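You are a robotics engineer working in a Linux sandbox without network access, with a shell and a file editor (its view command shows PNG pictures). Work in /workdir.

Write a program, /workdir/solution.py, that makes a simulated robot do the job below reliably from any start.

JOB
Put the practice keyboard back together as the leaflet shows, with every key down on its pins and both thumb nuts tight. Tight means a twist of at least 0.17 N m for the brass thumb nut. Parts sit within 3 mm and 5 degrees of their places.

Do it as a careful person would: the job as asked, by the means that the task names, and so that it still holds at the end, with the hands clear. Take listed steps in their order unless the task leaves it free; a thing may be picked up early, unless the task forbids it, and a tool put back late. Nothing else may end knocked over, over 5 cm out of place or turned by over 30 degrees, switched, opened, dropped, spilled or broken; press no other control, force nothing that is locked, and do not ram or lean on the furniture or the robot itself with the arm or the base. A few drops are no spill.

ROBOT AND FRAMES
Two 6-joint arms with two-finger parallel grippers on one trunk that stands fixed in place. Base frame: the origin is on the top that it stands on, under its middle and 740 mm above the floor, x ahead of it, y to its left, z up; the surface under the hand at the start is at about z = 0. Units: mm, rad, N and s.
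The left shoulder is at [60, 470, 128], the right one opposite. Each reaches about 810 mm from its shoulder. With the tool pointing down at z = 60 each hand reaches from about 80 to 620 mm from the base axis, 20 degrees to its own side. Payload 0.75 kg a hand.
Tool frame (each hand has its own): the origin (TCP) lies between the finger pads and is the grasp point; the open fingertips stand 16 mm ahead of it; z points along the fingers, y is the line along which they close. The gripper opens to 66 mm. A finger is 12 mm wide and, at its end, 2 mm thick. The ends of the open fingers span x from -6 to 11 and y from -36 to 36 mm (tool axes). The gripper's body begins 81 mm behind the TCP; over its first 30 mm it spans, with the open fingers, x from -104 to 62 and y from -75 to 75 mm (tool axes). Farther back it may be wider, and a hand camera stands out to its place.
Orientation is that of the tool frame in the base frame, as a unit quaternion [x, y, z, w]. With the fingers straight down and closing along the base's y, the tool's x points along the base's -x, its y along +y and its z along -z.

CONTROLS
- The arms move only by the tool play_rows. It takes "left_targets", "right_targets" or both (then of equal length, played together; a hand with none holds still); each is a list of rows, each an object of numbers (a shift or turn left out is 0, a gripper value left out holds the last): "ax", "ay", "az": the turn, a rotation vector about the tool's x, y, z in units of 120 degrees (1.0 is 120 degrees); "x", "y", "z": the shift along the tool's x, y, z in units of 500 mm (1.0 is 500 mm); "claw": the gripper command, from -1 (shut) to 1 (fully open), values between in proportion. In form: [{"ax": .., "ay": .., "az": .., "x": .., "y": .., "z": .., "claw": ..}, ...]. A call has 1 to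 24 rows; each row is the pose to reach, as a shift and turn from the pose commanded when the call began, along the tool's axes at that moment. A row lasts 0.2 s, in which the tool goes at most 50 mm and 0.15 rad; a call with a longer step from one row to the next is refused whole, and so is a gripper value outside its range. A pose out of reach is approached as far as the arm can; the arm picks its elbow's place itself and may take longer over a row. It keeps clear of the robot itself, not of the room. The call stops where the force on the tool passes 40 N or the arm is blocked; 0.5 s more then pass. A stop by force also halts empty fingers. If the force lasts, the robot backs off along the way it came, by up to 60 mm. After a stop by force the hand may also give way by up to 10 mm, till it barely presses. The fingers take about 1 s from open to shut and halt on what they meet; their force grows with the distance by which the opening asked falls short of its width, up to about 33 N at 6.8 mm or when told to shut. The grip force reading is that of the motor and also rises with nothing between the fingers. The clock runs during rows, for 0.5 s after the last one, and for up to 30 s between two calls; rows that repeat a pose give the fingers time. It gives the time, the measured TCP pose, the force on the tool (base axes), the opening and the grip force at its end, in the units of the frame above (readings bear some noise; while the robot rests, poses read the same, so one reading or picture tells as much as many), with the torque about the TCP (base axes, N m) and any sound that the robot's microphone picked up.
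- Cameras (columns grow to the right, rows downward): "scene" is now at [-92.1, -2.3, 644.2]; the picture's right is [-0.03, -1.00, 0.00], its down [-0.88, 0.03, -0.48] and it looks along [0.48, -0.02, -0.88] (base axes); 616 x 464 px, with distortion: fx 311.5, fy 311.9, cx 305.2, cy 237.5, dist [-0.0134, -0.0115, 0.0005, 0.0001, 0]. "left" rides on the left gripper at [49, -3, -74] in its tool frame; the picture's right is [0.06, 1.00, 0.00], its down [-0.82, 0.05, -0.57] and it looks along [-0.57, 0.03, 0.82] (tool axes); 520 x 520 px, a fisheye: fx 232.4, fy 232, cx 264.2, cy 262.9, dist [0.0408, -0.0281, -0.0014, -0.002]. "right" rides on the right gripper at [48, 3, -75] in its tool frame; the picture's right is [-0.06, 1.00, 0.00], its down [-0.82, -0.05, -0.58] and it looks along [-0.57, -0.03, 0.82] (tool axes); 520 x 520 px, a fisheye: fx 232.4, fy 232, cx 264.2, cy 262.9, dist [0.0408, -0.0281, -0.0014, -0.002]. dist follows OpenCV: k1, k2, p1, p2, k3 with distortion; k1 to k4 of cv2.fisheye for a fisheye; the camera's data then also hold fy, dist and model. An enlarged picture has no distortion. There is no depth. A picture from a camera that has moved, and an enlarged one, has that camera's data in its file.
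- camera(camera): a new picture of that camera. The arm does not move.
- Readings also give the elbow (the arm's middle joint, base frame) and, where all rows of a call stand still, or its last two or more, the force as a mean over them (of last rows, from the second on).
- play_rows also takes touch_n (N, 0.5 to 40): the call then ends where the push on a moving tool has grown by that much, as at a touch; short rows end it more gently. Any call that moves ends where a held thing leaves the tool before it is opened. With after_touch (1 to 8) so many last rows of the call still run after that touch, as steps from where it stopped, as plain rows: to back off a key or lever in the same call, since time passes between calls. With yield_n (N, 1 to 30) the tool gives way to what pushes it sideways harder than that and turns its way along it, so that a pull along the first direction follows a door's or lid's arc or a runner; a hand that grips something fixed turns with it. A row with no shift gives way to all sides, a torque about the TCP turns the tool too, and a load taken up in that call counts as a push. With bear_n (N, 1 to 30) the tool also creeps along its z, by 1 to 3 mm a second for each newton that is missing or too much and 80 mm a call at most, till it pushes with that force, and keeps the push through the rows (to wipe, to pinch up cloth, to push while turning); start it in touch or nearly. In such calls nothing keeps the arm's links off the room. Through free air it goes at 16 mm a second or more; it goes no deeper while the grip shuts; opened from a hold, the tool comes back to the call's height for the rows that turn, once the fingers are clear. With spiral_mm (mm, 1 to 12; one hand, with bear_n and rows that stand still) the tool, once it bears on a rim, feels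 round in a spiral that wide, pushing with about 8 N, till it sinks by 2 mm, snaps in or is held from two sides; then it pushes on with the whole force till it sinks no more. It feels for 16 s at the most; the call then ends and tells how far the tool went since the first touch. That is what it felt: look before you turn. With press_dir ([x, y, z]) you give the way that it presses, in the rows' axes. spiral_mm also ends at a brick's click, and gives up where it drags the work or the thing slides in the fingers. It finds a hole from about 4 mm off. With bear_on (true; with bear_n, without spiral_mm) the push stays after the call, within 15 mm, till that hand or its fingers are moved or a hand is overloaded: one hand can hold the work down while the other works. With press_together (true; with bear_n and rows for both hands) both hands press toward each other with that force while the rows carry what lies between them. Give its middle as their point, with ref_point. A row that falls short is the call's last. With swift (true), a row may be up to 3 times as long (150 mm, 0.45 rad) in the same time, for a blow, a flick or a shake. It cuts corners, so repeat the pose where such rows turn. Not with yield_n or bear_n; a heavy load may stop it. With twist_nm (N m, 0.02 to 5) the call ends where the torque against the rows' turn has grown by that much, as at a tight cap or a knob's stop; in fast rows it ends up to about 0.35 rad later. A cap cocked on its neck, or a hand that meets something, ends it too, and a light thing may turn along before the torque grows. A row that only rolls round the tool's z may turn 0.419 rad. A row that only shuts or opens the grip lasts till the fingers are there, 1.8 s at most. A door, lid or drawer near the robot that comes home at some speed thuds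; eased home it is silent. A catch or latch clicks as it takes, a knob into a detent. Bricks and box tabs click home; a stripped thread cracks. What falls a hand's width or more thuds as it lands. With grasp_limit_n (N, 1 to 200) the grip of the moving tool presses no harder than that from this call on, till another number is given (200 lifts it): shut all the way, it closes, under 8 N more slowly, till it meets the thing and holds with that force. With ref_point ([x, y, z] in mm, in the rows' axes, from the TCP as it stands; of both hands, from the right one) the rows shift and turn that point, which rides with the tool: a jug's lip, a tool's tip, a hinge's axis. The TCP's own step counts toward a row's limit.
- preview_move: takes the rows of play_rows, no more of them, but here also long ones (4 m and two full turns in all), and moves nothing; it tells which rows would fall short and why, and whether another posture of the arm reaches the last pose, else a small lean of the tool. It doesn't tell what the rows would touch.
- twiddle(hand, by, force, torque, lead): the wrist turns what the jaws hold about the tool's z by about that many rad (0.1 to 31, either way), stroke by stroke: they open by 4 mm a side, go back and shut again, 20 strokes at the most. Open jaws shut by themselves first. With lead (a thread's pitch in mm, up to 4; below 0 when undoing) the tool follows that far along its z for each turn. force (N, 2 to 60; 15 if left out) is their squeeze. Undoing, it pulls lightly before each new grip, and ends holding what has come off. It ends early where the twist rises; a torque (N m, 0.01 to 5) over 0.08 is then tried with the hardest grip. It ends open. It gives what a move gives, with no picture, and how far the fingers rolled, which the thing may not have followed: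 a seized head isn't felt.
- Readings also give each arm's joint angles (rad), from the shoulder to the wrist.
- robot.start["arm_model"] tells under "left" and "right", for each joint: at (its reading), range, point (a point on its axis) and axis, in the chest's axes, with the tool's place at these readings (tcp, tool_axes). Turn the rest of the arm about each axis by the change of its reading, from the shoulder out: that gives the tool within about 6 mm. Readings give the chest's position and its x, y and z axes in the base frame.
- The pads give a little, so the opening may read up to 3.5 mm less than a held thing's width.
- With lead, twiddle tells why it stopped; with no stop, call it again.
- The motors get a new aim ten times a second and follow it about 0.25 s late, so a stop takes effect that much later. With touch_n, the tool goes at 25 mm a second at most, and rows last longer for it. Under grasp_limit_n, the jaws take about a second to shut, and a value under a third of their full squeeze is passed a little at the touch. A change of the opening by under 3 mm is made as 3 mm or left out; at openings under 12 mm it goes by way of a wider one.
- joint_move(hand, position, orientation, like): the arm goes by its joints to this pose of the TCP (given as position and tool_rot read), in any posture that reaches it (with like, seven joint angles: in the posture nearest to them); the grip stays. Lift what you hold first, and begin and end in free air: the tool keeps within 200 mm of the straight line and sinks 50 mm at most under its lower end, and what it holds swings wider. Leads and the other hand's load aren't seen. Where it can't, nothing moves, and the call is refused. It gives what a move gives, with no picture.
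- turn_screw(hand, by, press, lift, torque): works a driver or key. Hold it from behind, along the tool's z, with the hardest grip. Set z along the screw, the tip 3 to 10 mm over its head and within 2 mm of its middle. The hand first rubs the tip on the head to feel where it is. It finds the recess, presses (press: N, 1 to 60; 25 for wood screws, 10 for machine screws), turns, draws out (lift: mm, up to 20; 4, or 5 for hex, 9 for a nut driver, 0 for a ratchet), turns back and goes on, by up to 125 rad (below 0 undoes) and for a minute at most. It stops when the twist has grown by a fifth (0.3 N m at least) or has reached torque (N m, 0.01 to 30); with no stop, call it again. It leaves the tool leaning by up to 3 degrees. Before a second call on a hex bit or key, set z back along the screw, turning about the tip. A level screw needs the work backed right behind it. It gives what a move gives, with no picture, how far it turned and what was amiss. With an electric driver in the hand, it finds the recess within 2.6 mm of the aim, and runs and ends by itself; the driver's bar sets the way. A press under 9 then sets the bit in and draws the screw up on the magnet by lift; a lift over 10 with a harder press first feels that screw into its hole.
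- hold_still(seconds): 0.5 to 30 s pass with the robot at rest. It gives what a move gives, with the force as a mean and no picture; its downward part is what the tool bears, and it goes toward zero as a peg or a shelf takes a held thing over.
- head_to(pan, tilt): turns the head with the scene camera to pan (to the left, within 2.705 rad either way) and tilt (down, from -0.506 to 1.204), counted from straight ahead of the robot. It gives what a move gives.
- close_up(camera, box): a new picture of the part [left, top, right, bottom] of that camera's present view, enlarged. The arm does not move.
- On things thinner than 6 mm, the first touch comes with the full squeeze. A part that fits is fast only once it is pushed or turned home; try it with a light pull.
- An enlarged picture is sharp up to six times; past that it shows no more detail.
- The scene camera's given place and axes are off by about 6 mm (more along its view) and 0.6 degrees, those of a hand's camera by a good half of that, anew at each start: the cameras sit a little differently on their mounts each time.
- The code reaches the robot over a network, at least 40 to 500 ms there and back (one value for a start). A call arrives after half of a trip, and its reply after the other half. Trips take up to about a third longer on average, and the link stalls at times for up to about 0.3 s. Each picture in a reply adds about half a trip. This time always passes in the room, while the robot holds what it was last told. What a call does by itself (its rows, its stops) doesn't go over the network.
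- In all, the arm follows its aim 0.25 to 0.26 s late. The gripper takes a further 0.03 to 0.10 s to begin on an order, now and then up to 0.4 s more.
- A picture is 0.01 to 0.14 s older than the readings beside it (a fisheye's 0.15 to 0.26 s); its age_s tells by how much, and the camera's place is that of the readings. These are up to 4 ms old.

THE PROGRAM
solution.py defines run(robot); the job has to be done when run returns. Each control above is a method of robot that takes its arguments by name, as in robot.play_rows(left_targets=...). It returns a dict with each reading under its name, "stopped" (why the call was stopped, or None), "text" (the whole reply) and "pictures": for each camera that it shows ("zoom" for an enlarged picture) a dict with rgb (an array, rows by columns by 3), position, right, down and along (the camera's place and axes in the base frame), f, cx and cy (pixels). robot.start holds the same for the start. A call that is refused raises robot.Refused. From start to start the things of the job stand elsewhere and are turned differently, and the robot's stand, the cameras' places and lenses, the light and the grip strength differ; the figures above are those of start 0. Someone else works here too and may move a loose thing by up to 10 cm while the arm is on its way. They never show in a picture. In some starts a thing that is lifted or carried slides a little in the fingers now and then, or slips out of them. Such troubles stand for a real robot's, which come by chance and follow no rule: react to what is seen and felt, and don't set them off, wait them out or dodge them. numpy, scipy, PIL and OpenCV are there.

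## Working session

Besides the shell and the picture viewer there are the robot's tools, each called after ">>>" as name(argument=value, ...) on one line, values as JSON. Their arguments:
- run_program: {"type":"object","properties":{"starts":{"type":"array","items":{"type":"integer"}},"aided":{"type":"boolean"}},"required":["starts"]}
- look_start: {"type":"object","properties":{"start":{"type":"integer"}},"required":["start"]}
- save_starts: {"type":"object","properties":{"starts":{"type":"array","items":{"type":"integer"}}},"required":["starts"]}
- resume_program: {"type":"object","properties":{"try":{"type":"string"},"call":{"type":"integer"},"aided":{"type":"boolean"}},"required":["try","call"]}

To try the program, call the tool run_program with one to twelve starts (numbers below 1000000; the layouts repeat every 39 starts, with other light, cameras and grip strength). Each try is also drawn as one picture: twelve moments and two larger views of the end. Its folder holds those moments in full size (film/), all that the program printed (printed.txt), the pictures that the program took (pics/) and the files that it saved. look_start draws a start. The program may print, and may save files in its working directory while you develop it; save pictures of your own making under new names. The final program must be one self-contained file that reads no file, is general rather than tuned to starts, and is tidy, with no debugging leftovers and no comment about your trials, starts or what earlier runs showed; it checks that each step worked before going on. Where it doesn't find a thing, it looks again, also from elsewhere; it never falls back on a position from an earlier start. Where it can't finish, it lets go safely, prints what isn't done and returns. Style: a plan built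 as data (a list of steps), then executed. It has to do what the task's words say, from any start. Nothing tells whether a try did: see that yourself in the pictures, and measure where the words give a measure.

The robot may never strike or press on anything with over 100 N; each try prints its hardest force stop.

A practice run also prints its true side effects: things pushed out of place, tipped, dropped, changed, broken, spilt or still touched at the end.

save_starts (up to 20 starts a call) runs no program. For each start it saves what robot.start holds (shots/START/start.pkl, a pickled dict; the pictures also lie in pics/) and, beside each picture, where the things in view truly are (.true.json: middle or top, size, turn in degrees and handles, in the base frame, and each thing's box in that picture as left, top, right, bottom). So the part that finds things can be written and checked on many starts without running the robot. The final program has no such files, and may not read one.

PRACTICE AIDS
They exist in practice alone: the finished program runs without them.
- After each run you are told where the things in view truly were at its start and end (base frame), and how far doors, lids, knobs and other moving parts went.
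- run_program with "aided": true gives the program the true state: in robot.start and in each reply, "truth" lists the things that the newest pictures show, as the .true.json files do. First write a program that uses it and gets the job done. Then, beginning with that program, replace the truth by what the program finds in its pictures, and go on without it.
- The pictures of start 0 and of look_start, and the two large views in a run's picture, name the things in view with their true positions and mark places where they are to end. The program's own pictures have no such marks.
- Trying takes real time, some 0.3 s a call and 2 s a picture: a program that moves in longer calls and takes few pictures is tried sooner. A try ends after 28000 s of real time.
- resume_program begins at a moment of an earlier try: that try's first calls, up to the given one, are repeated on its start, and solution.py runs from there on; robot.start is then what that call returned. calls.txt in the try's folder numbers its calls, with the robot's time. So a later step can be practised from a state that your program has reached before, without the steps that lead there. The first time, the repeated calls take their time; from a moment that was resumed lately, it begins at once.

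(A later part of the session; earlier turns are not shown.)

```bash
cd /workdir && wc -l src/* && cat build.sh && cat src/a_geom.py src/b_shape.py
```

```text
   165 src/a_geom.py
   181 src/b_shape.py
   128 src/c_parts.py
    48 src/cg_grip.py
   187 src/d_fit.py
    79 src/e_kin.py
   220 src/f_find.py
   192 src/g_arm.py
   226 src/h_bench.py
   178 src/i_route.py
   300 src/j_skills.py
   192 src/jk_seat.py
   147 src/jl_nut.py
    54 src/k_plan.py
  2297 total
#!/bin/bash
# build.sh final | build.sh [extra dev file | python statement]
cd /workdir
if [ "$1" = final ]; then cat src/*.py | grep -v '# dbg$' | sed 's/  # fin$//' > solution.py
else (cat src/*.py | grep -v '# fin$'; cat dev/debug.py; for a in "$@"; do if [ -f "$a" ]; then cat "$a"; else echo "$a"; fi; done) > solution.py; fi
python -c "import ast;ast.parse(open('solution.py').read())" && wc -l solution.py
"""Reassembles the practice keyboard in the order of its leaflet.

Every part and the key frame are known as small solid models.  Their poses are
measured by fitting the models' edges to the pictures of the head and hand
cameras; the soft arms are steered by those measurements.
"""
from collections import namedtuple
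from functools import cache, partial
from itertools import product
from operator import itemgetter

import cv2
import numpy as np
from scipy.linalg import block_diag, eigvalsh
from scipy.optimize import least_squares, linprog
from scipy.spatial.transform import Rotation

# ---------------------------------------------------------------- geometry

X, Y, Z = np.eye(3)
first = itemgetter(0)


def turn(axis, degrees=None):
    """Rotation matrix about an axis by degrees, or of a rotation vector in rad."""
    vector = np.asarray(axis, float)
    if degrees is not None:
        vector = unit(vector) * np.radians(degrees)
    return cv2.Rodrigues(vector.reshape(3, 1).copy())[0]


def turn_vector(R):
    return Rotation.from_matrix(R).as_rotvec()


def unit(v):
    v = np.asarray(v, float)
    return v / np.maximum(np.linalg.norm(v, axis=-1, keepdims=True), 1e-12)


def pose(p=(0, 0, 0), R=None):
    T = np.eye(4)
    T[:3, 3] = p
    if R is not None:
        T[:3, :3] = R
    return T


def inv(T):
    return pose(-T[:3, :3].T @ T[:3, 3], T[:3, :3].T)


def apply(T, points):
    return np.asarray(points, float) @ T[:3, :3].T + T[:3, 3]


def shifted(T, by):
    return pose(T[:3, 3] + by, T[:3, :3])


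def backed(T, distance):
    return T @ pose(-distance * Z)


def nudged(T, step, pivot):
    """T after a shift step[:3] and a turn step[3:] about the pivot."""
    R = turn(step[3:])
    return pose(R @ (T[:3, 3] - pivot) + pivot + step[:3], R @ T[:3, :3])


def step_between(A, B, pivot=None):
    """The step with which nudged() takes A to B."""
    pivot = A[:3, 3] if pivot is None else pivot
    D = B @ inv(A)
    return np.r_[apply(D, pivot) - pivot, turn_vector(D[:3, :3])]


def apart(A, B):
    """Distance in mm and angle in degrees between two poses."""
    step = step_between(A, B)
    return np.linalg.norm(step[:3]), np.degrees(np.linalg.norm(step[3:]))


def blend(A, B, share):
    return nudged(A, step_between(A, B) * share, A[:3, 3])


def heading(v):
    return np.degrees(np.arctan2(v[1], v[0]))


def spread(mm, degrees):
    """Standard deviations of a pose: three shifts and three turns."""
    return np.r_[np.broadcast_to(mm, 3), np.radians(np.broadcast_to(degrees, 3))]


class View:
    """One picture with its lens, the pose of its camera and the grippers as they stood when it was taken."""

    def __init__(self, picture):
        axes = np.array([picture['right'], picture['down'], picture['along']], float).T
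        u, _, vt = np.linalg.svd(axes)
        self.T, self.grippers = pose(picture['position'], u @ vt), []
        self.f = np.array([picture['f'], picture.get('fy', picture['f'])], float)
        self.c = np.array([picture['cx'], picture['cy']], float)
        self.model = picture.get('model')
        self.k = picture.get('dist')
        self.rgb = np.asarray(picture['rgb'])
        self.size = np.array(self.rgb.shape[1::-1])
        self.log = np.log(cv2.GaussianBlur(self.rgb.astype(np.float32), (0, 0), 0.7) + 14)

    def _bend(self, r):
        k, r2 = self.k, r * r
        if self.model == 'fisheye':
            return 1 + r2 * (k[0] + r2 * (k[1] + r2 * (k[2] + r2 * k[3])))
        return 1 + r2 * (k[0] + r2 * k[1])

    def _skew(self, p):
        r2 = np.sum(p * p, -1, keepdims=True)
        t = np.array([self.k[3], self.k[2]])
        return 2 * p * (p @ t)[..., None] + r2 * t

    def project(self, points):
        q = (np.asarray(points, float) - self.T[:3, 3]) @ self.T[:3, :3]
        if self.model == 'fisheye':
            r = np.hypot(q[..., 0], q[..., 1])
            angle = np.minimum(np.arctan2(r, q[..., 2]), 1.5)
            p = q[..., :2] * (angle * self._bend(angle) / np.maximum(r, 1e-9))[..., None]
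        else:
            p = np.clip(q[..., :2] / np.maximum(q[..., 2:], 1e-3), -20, 20)
            if self.model:
                r = np.minimum(np.linalg.norm(p, axis=-1), 1.6)
                p = p * self._bend(r)[..., None] + self._skew(p)
        return p * self.f + self.c

    def rays(self, pixels):
        bent = (np.asarray(pixels, float) - self.c) / self.f
        p = bent
        if self.model:
            for _ in range(6):
                r = np.minimum(np.linalg.norm(p, axis=-1), 1.5)
                p = (bent if self.model == 'fisheye' else bent - self._skew(p)) / self._bend(r)[..., None]
        if self.model == 'fisheye':
            angle = np.linalg.norm(p, axis=-1, keepdims=True)
            d = np.concatenate([unit(p) * np.sin(angle), np.cos(angle)], -1)
        else:
            d = unit(np.concatenate([p, np.ones_like(p[..., :1])], -1))
        return d @ self.T[:3, :3].T

    def on_level(self, pixels, z):
        d = self.rays(pixels)
        return self.T[:3, 3] + d * ((z - self.T[2, 3]) / np.minimum(d[..., 2:], -1e-3))

    def shows(self, pixels, margin=2):
        inside = np.all((pixels > margin) & (pixels < self.size - 1 - margin), -1)
        if self.model == 'fisheye':
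            inside &= np.linalg.norm(pixels - self.c, axis=-1) < self.size[0] / 2 - 6 - margin
        return inside

    def colours(self, pixels):
        """Log colours at pixels of shape (n, m, 2)."""
        grid = np.asarray(pixels, np.float32)
        return cv2.remap(self.log, grid[..., 0], grid[..., 1], cv2.INTER_LINEAR, borderMode=cv2.BORDER_REPLICATE)


# ------------------------------------------------------------ solid models

PAINT = {
    'wood': (201, 180, 137), 'ivory': (232, 229, 219), 'ebony': (49, 48, 49), 'lead': (150, 152, 156),
    'hole': (60, 48, 30), 'pit': (32, 20, 16), 'walnut': (103, 77, 66), 'felt': (135, 56, 58), 'green': (54, 79, 61),
    'brass': (150, 117, 55), 'steel': (130, 92, 78), 'mat': (110, 110, 110), 'table': (182, 156, 116),
    'crimson': (137, 63, 66), 'dowel': (185, 150, 112), 'robot': (44, 44, 45), 'paper': (190, 188, 184),
    'red': (179, 110, 107), 'orange': (219, 156, 126), 'yellow': (227, 204, 125), 'leaf': (116, 152, 118),
    'teal': (110, 160, 158), 'blue': (110, 127, 176), 'purple': (146, 132, 168), 'pink': (221, 158, 177),
}
SIDE_SHADE = 0.52

Solid = namedtuple('Solid', 'corners round top side sharp')


def box(x, y, z, top, side=None, sharp=1.0, taper=None):
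    """A block between the limits x, y and z; taper gives other limits x and y at its upper end.

    sharp weighs its edges in a fit.
    """
    ends = ((x, y), taper or (x, y))
    corners = [[[(sorted(ends[k][0])[i], sorted(ends[k][1])[j], z[k]) for k in (0, 1)] for j in (0, 1)] for i in (0, 1)]
    return Solid(np.array(corners, float), False, top, side or top, sharp)


def rod(x, y, radius, z, top, side=None, sharp=1.0):
    """An upright cylinder."""
    return box((x - radius, x + radius), (y - radius, y + radius), z, top, side, sharp)._replace(round=True)


def within(corners, share):
    """Points at these shares of the way through a block, along each of its axes."""
    weights = np.stack([1 - share, share], -1)
    return np.einsum('ni,nj,nk,ijkc->nc', *weights.transpose(1, 0, 2), corners)


class Shape:
    """Blocks and upright cylinders, with sample points along their edges."""

    def __init__(self, solids):
        self.solids = solids
        corners = np.array([s.corners for s in solids])
        self.round = np.array([s.round for s in solids])
        self.paint = np.array([[PAINT[s.side], PAINT[s.top]] for s in solids], float)
        self.sharp = np.array([s.sharp for s in solids])
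        self.centre = corners.mean((1, 2, 3))
        self.radius = (corners[:, 1, 0, 0, 0] - corners[:, 0, 0, 0, 0]) / 2
        faces = np.stack([corners.take(end, axis).reshape(-1, 4, 3) for axis in (1, 2, 3) for end in (0, 1)], 1)
        normals = unit(np.cross(faces[:, :, 3] - faces[:, :, 0], faces[:, :, 2] - faces[:, :, 1]))
        self.normals = normals * np.sign(np.sum(normals * (faces.mean(2) - self.centre[:, None]), 2))[..., None]
        self.levels = np.sum(self.normals * faces.mean(2), 2)
        self.low, self.high = corners.min((1, 2, 3)), corners.max((1, 2, 3))
        self.bounds = np.array([self.low.min(0), self.high.max(0)])
        self.corners = np.array([[self.bounds[i, 0], self.bounds[j, 1], self.bounds[k, 2]]
                                 for i in (0, 1) for j in (0, 1) for k in (0, 1)])
        self.middle = self.bounds.mean(0)
        rows = [row for i in range(len(solids)) if solids[i].sharp for row in self._edge_samples(i)]
        self.owner, self.edge, self.points, self.along, self.face_a, self.face_b = (
            map(np.array, zip(*rows)) if rows else [None] * 6)

    def _edge_samples(self, i):
        corners = self.solids[i].corners
        size = np.ptp(corners.reshape(8, 3), axis=0)
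        ends = (1,) if size[2] < 0.3 else (0, 1)
        if self.round[i]:
            count = int(max(10, size[0] * 2))
            for a in np.arange(count) * 2 * np.pi / count:
                out = np.array([np.cos(a), np.sin(a), 0])
                for e in ends:
                    point = self.centre[i] + self.radius[i] * out + (e - 0.5) * size[2] * Z
                    yield i, 12 + e, point, np.cross(Z, out), out, (2 * e - 1) * Z
            for height in np.arange(0.75, size[2], 1.5):
                yield from ((i, 14 + e, self.centre[i] + (height - size[2] / 2) * Z, Z, 0 * Z, 0 * Z) for e in (0, 1))
            return
        for axis in np.flatnonzero(size >= 1):
            b, c = (axis + 1) % 3, (axis + 2) % 3
            count = int(np.clip(size[axis] / 1.2, 3, 12 + size[axis] / 3))
            for e, (sb, sc) in enumerate(((0, 0), (0, 1), (1, 0), (1, 1))):
                share = np.zeros((count, 3))
                share[:, axis], share[:, b], share[:, c] = (np.arange(count) + 0.8) / (count + 0.6), sb, sc
                if axis == 2 or share[0, 2] in ends:
                    points = within(corners, share)
                    along, one, two = unit(points[1] - points[0]), self.normals[i, 2 * b + sb], self.normals[i, 2 * c + sc]
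                    yield from ((i, 4 * axis + e, point, along, one, two) for point in points)

    def edge_points(self, eye):
        """Edge samples as seen from eye, and which of them face it."""
        points = self.points.copy()
        sight = eye - points
        facing = (np.sum(sight * self.face_a, 1) > 0) | (np.sum(sight * self.face_b, 1) > 0)
        rim = np.flatnonzero(self.edge >= 14)
        radius = self.radius[self.owner[rim]]
        flat = sight[rim] * [1, 1, 0]
        cos = np.minimum(radius / np.maximum(np.linalg.norm(flat, axis=1), 1e-6), 1)
        sin = np.sqrt(1 - cos ** 2) * (2 * self.edge[rim] - 29)
        points[rim] += radius[:, None] * (cos[:, None] * unit(flat) + sin[:, None] * np.cross(Z, unit(flat)))
        facing[rim] = cos < 0.5
        return points, facing

    def skin(self, spacing):
        """Points all over the surface."""
        found = []
        for solid in self.solids:
            size = np.ptp(solid.corners.reshape(8, 3), axis=0)
            if size[2] > 0.3:
                share = np.stack(np.meshgrid(*(np.linspace(0, 1, int(s / spacing) + 2) for s in size)), -1).reshape(-1, 3)
                share = share[(np.abs(share - 0.5) == 0.5).any(1)]
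                if solid.round:
                    share[:, :2] = 0.5 + (share[:, :2] - 0.5) / np.maximum(1, 2 * np.hypot(*(share[:, :2] - 0.5).T))[:, None]
                found.append(within(solid.corners, share))
        return np.vstack(found)

    def patches(self, spacing):
        """Points on the outside of the shape, with their normals and the names of their paints."""
        found = []
        for axis in range(3):
            lines = [np.linspace(lo, hi, 2 * int((hi - lo) / spacing + 1) + 1)[1::2] for lo, hi in self.bounds.T]
            lines[axis] = self.middle[axis]
            grid = np.stack(np.meshgrid(*lines), -1).reshape(-1, 3)
            for eye in self.middle + 1e4 * np.outer((1, -1), np.eye(3)[axis]):
                rays = unit(grid - eye)
                depth, solid, normal = self.hit(eye, rays)
                found += [(eye + d * ray, n, self.solids[i].top if n[2] > 0.9 else self.solids[i].side)
                          for d, ray, i, n in zip(depth, rays, solid, normal) if d < np.inf]
        return [np.array(column) for column in zip(*found)]

    def distance(self, points, far=25.0):
        """How far each point lies outside the shape, negative inside; exact before a face, and at most far."""
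        result = np.full(len(points), far)
        near = np.flatnonzero(np.all((points > self.bounds[0] - far) & (points < self.bounds[1] + far), 1))
        if len(near):
            p = points[near]
            close = np.all((self.low < p.max(0) + far) & (self.high > p.min(0) - far), 1)
            over = self.normals[close].transpose(1, 0, 2) @ p.T - self.levels[close].T[..., None]
            rods = close & self.round
            over[:4, self.round[close]] = np.linalg.norm(p[:, :2] - self.centre[rods, None, :2], axis=2) - self.radius[rods, None]
            result[near] = over.max(0).min(0, initial=far)
        return result

    def hit(self, eye, rays):
        """Distance, solid and face normal where each ray first meets the shape."""
        depth, solid, normal = np.full(len(rays), np.inf), np.zeros(len(rays), int), np.zeros((len(rays), 3))
        slope = 1 / np.where(np.abs(rays) < 1e-9, 1e-9, rays)
        a, b = (self.bounds[0] - eye) * slope, (self.bounds[1] - eye) * slope
        near = np.flatnonzero(np.maximum(np.minimum(a, b).max(1), 0) < np.maximum(a, b).min(1))
        if not len(near):
            return depth, solid, normal
        d = rays[near]
        pace = self.normals.transpose(1, 0, 2) @ d.T
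        pace[np.abs(pace) < 1e-9] = 1e-9
        t = (self.levels - self.normals @ eye).T[..., None] / pace
        enter, leave = np.where(pace < 0, t, -np.inf), np.where(pace > 0, t, np.inf)
        if self.round.any():
            centre = self.centre[self.round, :2] - eye[:2]
            flat = np.maximum(np.sum(d[:, :2] ** 2, 1), 1e-12)
            closest = centre @ d[:, :2].T / flat
            room = closest ** 2 - (np.sum(centre ** 2, 1) - self.radius[self.round] ** 2)[:, None] / flat
            half = np.where(room > 0, np.sqrt(np.abs(room)), -1)
            enter[:4, self.round], leave[:4, self.round] = closest - half, closest + half
        t = enter.max(0)
        t[(t >= leave.min(0)) | (t <= 0)] = np.inf
        nearest, rows = t.argmin(0), np.arange(len(near))
        depth[near], solid[near] = t[nearest, rows], nearest
        normal[near] = self.normals[nearest, enter[:, nearest, rows].argmax(0)]
        return depth, solid, normal


def trace(world, eye, rays):
    """Distance, body, solid and log colour of what each ray meets in a list of (shape, pose)."""
    depth = np.full(len(rays), np.inf)
    body, solid = np.full(len(rays), -1), np.zeros(len(rays), int)
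    colour = np.tile(np.array(PAINT['table'], float), (len(rays), 1))
    for index, (shape, T) in enumerate(world):
        t, which, normal = shape.hit(apply(inv(T), eye), rays @ T[:3, :3])
        won = np.flatnonzero(t < depth)
        depth[won], body[won], solid[won] = t[won], index, which[won]
        light = SIDE_SHADE + (1 - SIDE_SHADE) * np.clip(normal[won] @ T[2, :3], 0, 1)
        colour[won] = shape.paint[which[won], (normal[won, 2] > 0.9).astype(int)] * light[:, None]
    return depth, body, solid, np.log(colour + 14)
```

```bash
cd /workdir && cat src/c_parts.py src/cg_grip.py
```

```text
# --------------------------------------------------------------- the parts
# The frame's origin lies on the table under the middle of the balance pin row; its x runs from the
# key fronts to the key tails and its y toward the low notes.  A key's origin is the lower end of its
# balance hole, any other part's the middle of its underside; x runs along each part.

PITCH = 23.5
TAILS = ([PITCH + PITCH * 3 / 5 * (4.5 - i) for i in range(5)]
         + [PITCH - PITCH * 4 / 7 * (i + 0.5) for i in range(7)] + [-3.5 * PITCH])
WHITE_NOTES, BLACK_NOTES = (0, 2, 4, 5, 7, 9, 11, 12), (1, 3, 6, 8, 10)
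DOTS = ('red', 'orange', 'yellow', 'leaf', 'teal', 'blue', 'purple', 'pink')
MAT_TOP, BASE_TOP, KEY_SEAT, KEY_HEIGHT, PIN_TOP = 8.0, 27.3, 39.8, 20.0, 77.5
SIDE_Y, CHEEK_X, DOWEL_TOP, SLAT_X, SLOT_TOP = 106.8, -67.0, 56.0, -135.8, 43.5
STUD_X, POST_TOP, STUD_TOP, RAIL_HEIGHT = 29.7, 64.5, 89.0, 11.8
NUT_HEIGHT, NUT_HEAD, NUT_WIDTH, THREAD = 14.9, np.array([0, 0, 9.3]), 23.0, 6.0


def frame_shape():
    solids = [box((-145.4, 96.3), (-121.5, 121.5), (13.3, BASE_TOP), 'walnut', sharp=0.4),
              box((-135, 86), (-111, 111), (0, 13.3), 'pit', sharp=0),
              box((-124, -53.5), (-94.1, 94.1), (BASE_TOP, 31), 'felt'),
              box((-3.9, 6.1), (-94, 94), (BASE_TOP, KEY_SEAT - 0.4), 'wood'),
              box((70.1, 90.1), (-94, 94), (BASE_TOP, 39.3), 'green')]
    solids += [rod(0, y, 1.6, (KEY_SEAT, PIN_TOP - 1.5), 'steel', sharp=0.4) for y in TAILS]
    solids += [rod(-104, (3.5 - i) * PITCH, 1.6, (31, 45), 'steel', sharp=0.2) for i in range(8)]
    solids += [rod(-66, TAILS[note], 1.6, (31, 45), 'steel', sharp=0.2) for note in BLACK_NOTES]
    for s in (1, -1):
        wall, end = sorted((97.4 * s, 111.5 * s)), sorted((106 * s, 111.5 * s))
        solids += [rod(STUD_X, s * SIDE_Y, 5.65, (BASE_TOP, POST_TOP), 'brass'),
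                   rod(STUD_X, s * SIDE_Y, 2.75, (POST_TOP, STUD_TOP), 'brass'),
                   rod(CHEEK_X - 36, s * SIDE_Y, 3, (BASE_TOP, DOWEL_TOP - 2), 'dowel'),
                   rod(CHEEK_X + 36, s * SIDE_Y, 3, (BASE_TOP, DOWEL_TOP - 2), 'dowel'),
                   box((SLAT_X - 7.4, SLAT_X - 4.5), wall, (BASE_TOP, SLOT_TOP), 'brass', sharp=0.6),
                   box((SLAT_X + 4.5, SLAT_X + 7.4), wall, (BASE_TOP, SLOT_TOP), 'brass', sharp=0.6),
                   box((SLAT_X - 4.5, SLAT_X + 4.5), end, (BASE_TOP, SLOT_TOP), 'brass', sharp=0.6)]
    return Shape(solids)


def key_tail(half, start):
    return [box((start, 92), (-half, half), (0, KEY_HEIGHT), 'wood'),
            box((-3.05, 3.05), (-2.22, 2.22), (KEY_HEIGHT, KEY_HEIGHT + 0.02), 'hole', sharp=2),
            box((-3.05, 3.05), (-2.22, 2.22), (-0.02, 0), 'hole', sharp=2),
            box((62.3, 89.7), (-4.85, 4.85), (KEY_HEIGHT, 26.6), 'lead', sharp=0.25)]


def white_key_shape(index):
    note = WHITE_NOTES[index]
    head = (3.5 - index) * PITCH - TAILS[note]
    half = ((PITCH if note == 12 else PITCH * 3 / 5 if note < 5 else PITCH * 4 / 7) - 1) / 2
    return Shape(key_tail(half, -10.1) + [
        box((-80, -10.1), (-half, half), (0, KEY_HEIGHT), 'ivory', 'wood'),
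        box((-128, -80), (head - 11.25, head + 11.25), (0, KEY_HEIGHT), 'ivory', 'wood'),
        rod(-110.1, head, 8.35, (KEY_HEIGHT, KEY_HEIGHT + 0.05), DOTS[index], sharp=2)])


def black_key_shape():
    return Shape(key_tail(6.2, -12) + [
        box((-78, -12), (-6.2, 6.2), (0, 10.8), 'wood'),
        box((-78, -12), (-6.2, 6.2), (10.8, KEY_HEIGHT), 'ebony'),
        box((-78, -12), (-6.2, 6.2), (KEY_HEIGHT, 31.2), 'ebony', sharp=0.6, taper=((-71.3, -12.7), (-5.1, 5.1)))])


def bored(solids, holes, radius):
    """Solids with dark through holes at these x."""
    top = solids[0].corners[..., 2].max()
    return Shape(solids + [rod(x, 0, radius, z, 'pit', sharp=2) for x in holes for z in ((top, top + 0.02), (-0.02, 0))])


FRAME = frame_shape()
WHITE_KEYS = [white_key_shape(i) for i in range(8)]
BLACK_KEY = black_key_shape()
CHEEK = bored([box((-59, 59), (-11, 11), (0, 34), 'walnut')], (-36, 36), 3.45)
SLAT = Shape([box((-105, 105), (-4, 4), (0, 26), 'walnut')])
RAIL = bored([box((-118.2, 118.2), (-9, 9), (0, RAIL_HEIGHT), 'crimson')], (-SIDE_Y, SIDE_Y), 3.4)
MAT = Shape([box((-172, 172), (-429.5, 429.5), (0, MAT_TOP), 'mat', 'wood')])
TRAY = Shape([box((x, x + 2), (-111, 111), (MAT_TOP, 13), 'wood', sharp=0) for x in (-161, -146)])
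LEAFLET = Shape([box((0, 170), (-211, 211), (0, 268), 'paper', sharp=0, taper=((149, 160), (-211, 211)))])
NUT = bored([rod(0, 0, 11.73, (3.8, NUT_HEIGHT), 'brass'), rod(0, 0, 7.1, (0, 3.8), 'brass')], (0,), 2.95)


class Kind:
    """One sort of part: its model, where and how deep the fingers may take it, and the turns that leave it alike."""

    def __init__(self, name, shape, stations=(), depths=(), alike=(), spacing=6, turn_step=4):
        self.name, self.shape, self.stations, self.depths, self.turn_step = name, shape, stations, depths, turn_step
        self.round = shape.round[0]
        self.alike = [pose(shape.middle, R) @ pose(-shape.middle) for R in (np.eye(3), *alike)]
        self.patches, self.skin = shape.patches(spacing), shape.skin(spacing)
        names, counts = np.unique(self.patches[2], return_counts=True)
        self.paints = names[counts > 0.08 * counts.sum()]


HALF_TURNS = [turn(axis, 180) for axis in (Z, X, Y)]
NUT_TURNS = [turn(Z, a) for a in range(30, 360, 30)]
KEY_FRAME = Kind('key frame', FRAME, spacing=12, turn_step=6)
KEYS = [Kind(f'white key {name}', shape, (-40, -28, -62, 25, 45), (12, 7))
        for name, shape in zip(('C', 'D', 'E', 'F', 'G', 'A', 'B', 'top C'), WHITE_KEYS)]
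BLACK = Kind('black key', BLACK_KEY, (-40, -28, -62, 25, 45), (8.5,))
CHEEKS = Kind('cheek', CHEEK, (0, -18, 18, -36, 36), (12, 8), HALF_TURNS, turn_step=6)
FRONT_SLAT = Kind('front slat', SLAT, (0, -25, 25, -50, 50), (12, 6), HALF_TURNS, turn_step=3)
RED_RAIL = Kind('red rail', RAIL, (0, -25, 25, -50, 50), (8,), HALF_TURNS, turn_step=3)
BARS = (CHEEKS, FRONT_SLAT, RED_RAIL)
NUTS = Kind('thumb nut', NUT, alike=NUT_TURNS, spacing=2.5, turn_step=15)

# Where a part belongs in the frame; the points of its underside that meet its pins, dowels, slots or studs, and how
# high above its place they do so; how far off it may then be, in mm, and how hard it may be pushed, in N.  A nut's
# place is where its thread begins.
Place = namedtuple('Place', 'name kind pose guides entry play press')


def key_place(kind, note, name=None):
    guides = np.outer((0, -66 if note in BLACK_NOTES else -104), X)
    return Place(name or kind.name, kind, pose((0, TAILS[note], KEY_SEAT)), guides, PIN_TOP - KEY_SEAT, 0.9, 1.5)


WHITE_PLACES = [key_place(kind, note) for kind, note in zip(KEYS, WHITE_NOTES)]
BLACK_PLACES = [key_place(BLACK, note, f'black key {name} sharp') for note, name in zip(BLACK_NOTES, 'CDFGA')]
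SIDES = (('left', SIDE_Y), ('right', -SIDE_Y))
CHEEK_PLACES = [Place(f'{side} cheek', CHEEKS, pose((CHEEK_X, y, BASE_TOP)), np.outer((-36, 36), X), DOWEL_TOP - BASE_TOP, 0.6, 4)
                for side, y in SIDES]
SLAT_PLACE = Place('front slat', FRONT_SLAT, pose((SLAT_X, 0, BASE_TOP), turn(Z, 90)), np.outer((-102, 102), X),
                   SLOT_TOP - BASE_TOP, 0.7, 3)
RAIL_PLACE = Place('red rail', RED_RAIL, pose((STUD_X, 0, POST_TOP), turn(Z, 90)), np.outer((-SIDE_Y, SIDE_Y), X),
                   STUD_TOP - POST_TOP, 0.8, 3)
NUT_PLACES = [Place(f'{side} thumb nut', NUTS, pose((STUD_X, y, POST_TOP + RAIL_HEIGHT + THREAD)), np.zeros((1, 3)),
                    STUD_TOP - POST_TOP - RAIL_HEIGHT - THREAD, 0.5, 3) for side, y in SIDES]
PLACES = WHITE_PLACES + BLACK_PLACES + CHEEK_PLACES + [SLAT_PLACE, RAIL_PLACE] + NUT_PLACES


# -------------------------------------------------------------- the gripper
# In the tool frame.  A finger's origin lies on the tool's axis when the fingers are shut.

TIP, PINCH = np.array([2.5, 0.0, 16.0]), np.array([2.5, 0.0, 12.0])
OPEN = 66.0


def finger_shape(s):
    tip, mid, root = (((x0, x1), (s * y0, s * y1)) for x0, x1, y0, y1 in
                      ((-3, 8, 0.5, 2.6), (-22, 17.7, 5, 24), (-31, 28, 6, 31)))
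    return Shape([box(*mid, (-34, 16), 'robot', taper=tip),
                  box(*root, (-52, -34), 'robot', sharp=0, taper=mid),
                  box(*root, (-84, -52), 'robot', sharp=0)])


FINGERS = {s: finger_shape(s) for s in (1, -1)}
PALM = Shape([box((-32, 32), (-76, 76), (-112, -81), 'robot', sharp=0),
              box((-106, -30), (-26, 26), (-142, -88), 'robot', sharp=0),
              box((-32, 32), (-32, 32), (-215, -112), 'robot', sharp=0)])
LENS = Shape([box((30, 64), (-13, 13), (-102, -74), 'robot', sharp=0)])
FINGER_SKIN = {s: np.vstack([shape.skin(12), shape.skin(3)[shape.skin(3)[:, 2] > -6]]) for s, shape in FINGERS.items()}
PALM_SKIN = np.vstack([PALM.skin(20), LENS.skin(13)])
STAND = Shape([rod(0, 0, 53, (0, 30), 'robot', sharp=0),
               box((-36, 36), (-36, 36), (30, 400), 'robot', sharp=0, taper=((-110, -40), (-30, 30))),
               rod(60, 470, 108, (0, 25), 'robot', sharp=0), rod(60, -470, 108, (0, 25), 'robot', sharp=0),
               rod(60, 470, 72, (25, 170), 'robot', sharp=0), rod(60, -470, 72, (25, 170), 'robot', sharp=0)])


def gripper(T, gap):
    """The bodies of a gripper at the pose T."""
    return [(FINGERS[s], T @ pose(s * gap / 2 * Y)) for s in (1, -1)] + [(PALM, T), (LENS, T)]


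def gripper_skin(gap):
    return np.vstack([FINGER_SKIN[s] + s * gap / 2 * Y for s in (1, -1)] + [PALM_SKIN])


def clearance(points, bodies, far=25.0):
    """Least distance, up to far, from these points to the bodies and the table."""
    low, high = points.min(0) - far, points.max(0) + far
    least = min(far, points[:, 2].min())
    for shape, T in bodies:
        corners = apply(T, shape.corners)
        if np.all(corners.min(0) < high) and np.all(corners.max(0) > low):
            least = min(least, shape.distance(apply(inv(T), points), far).min())
    return least
```

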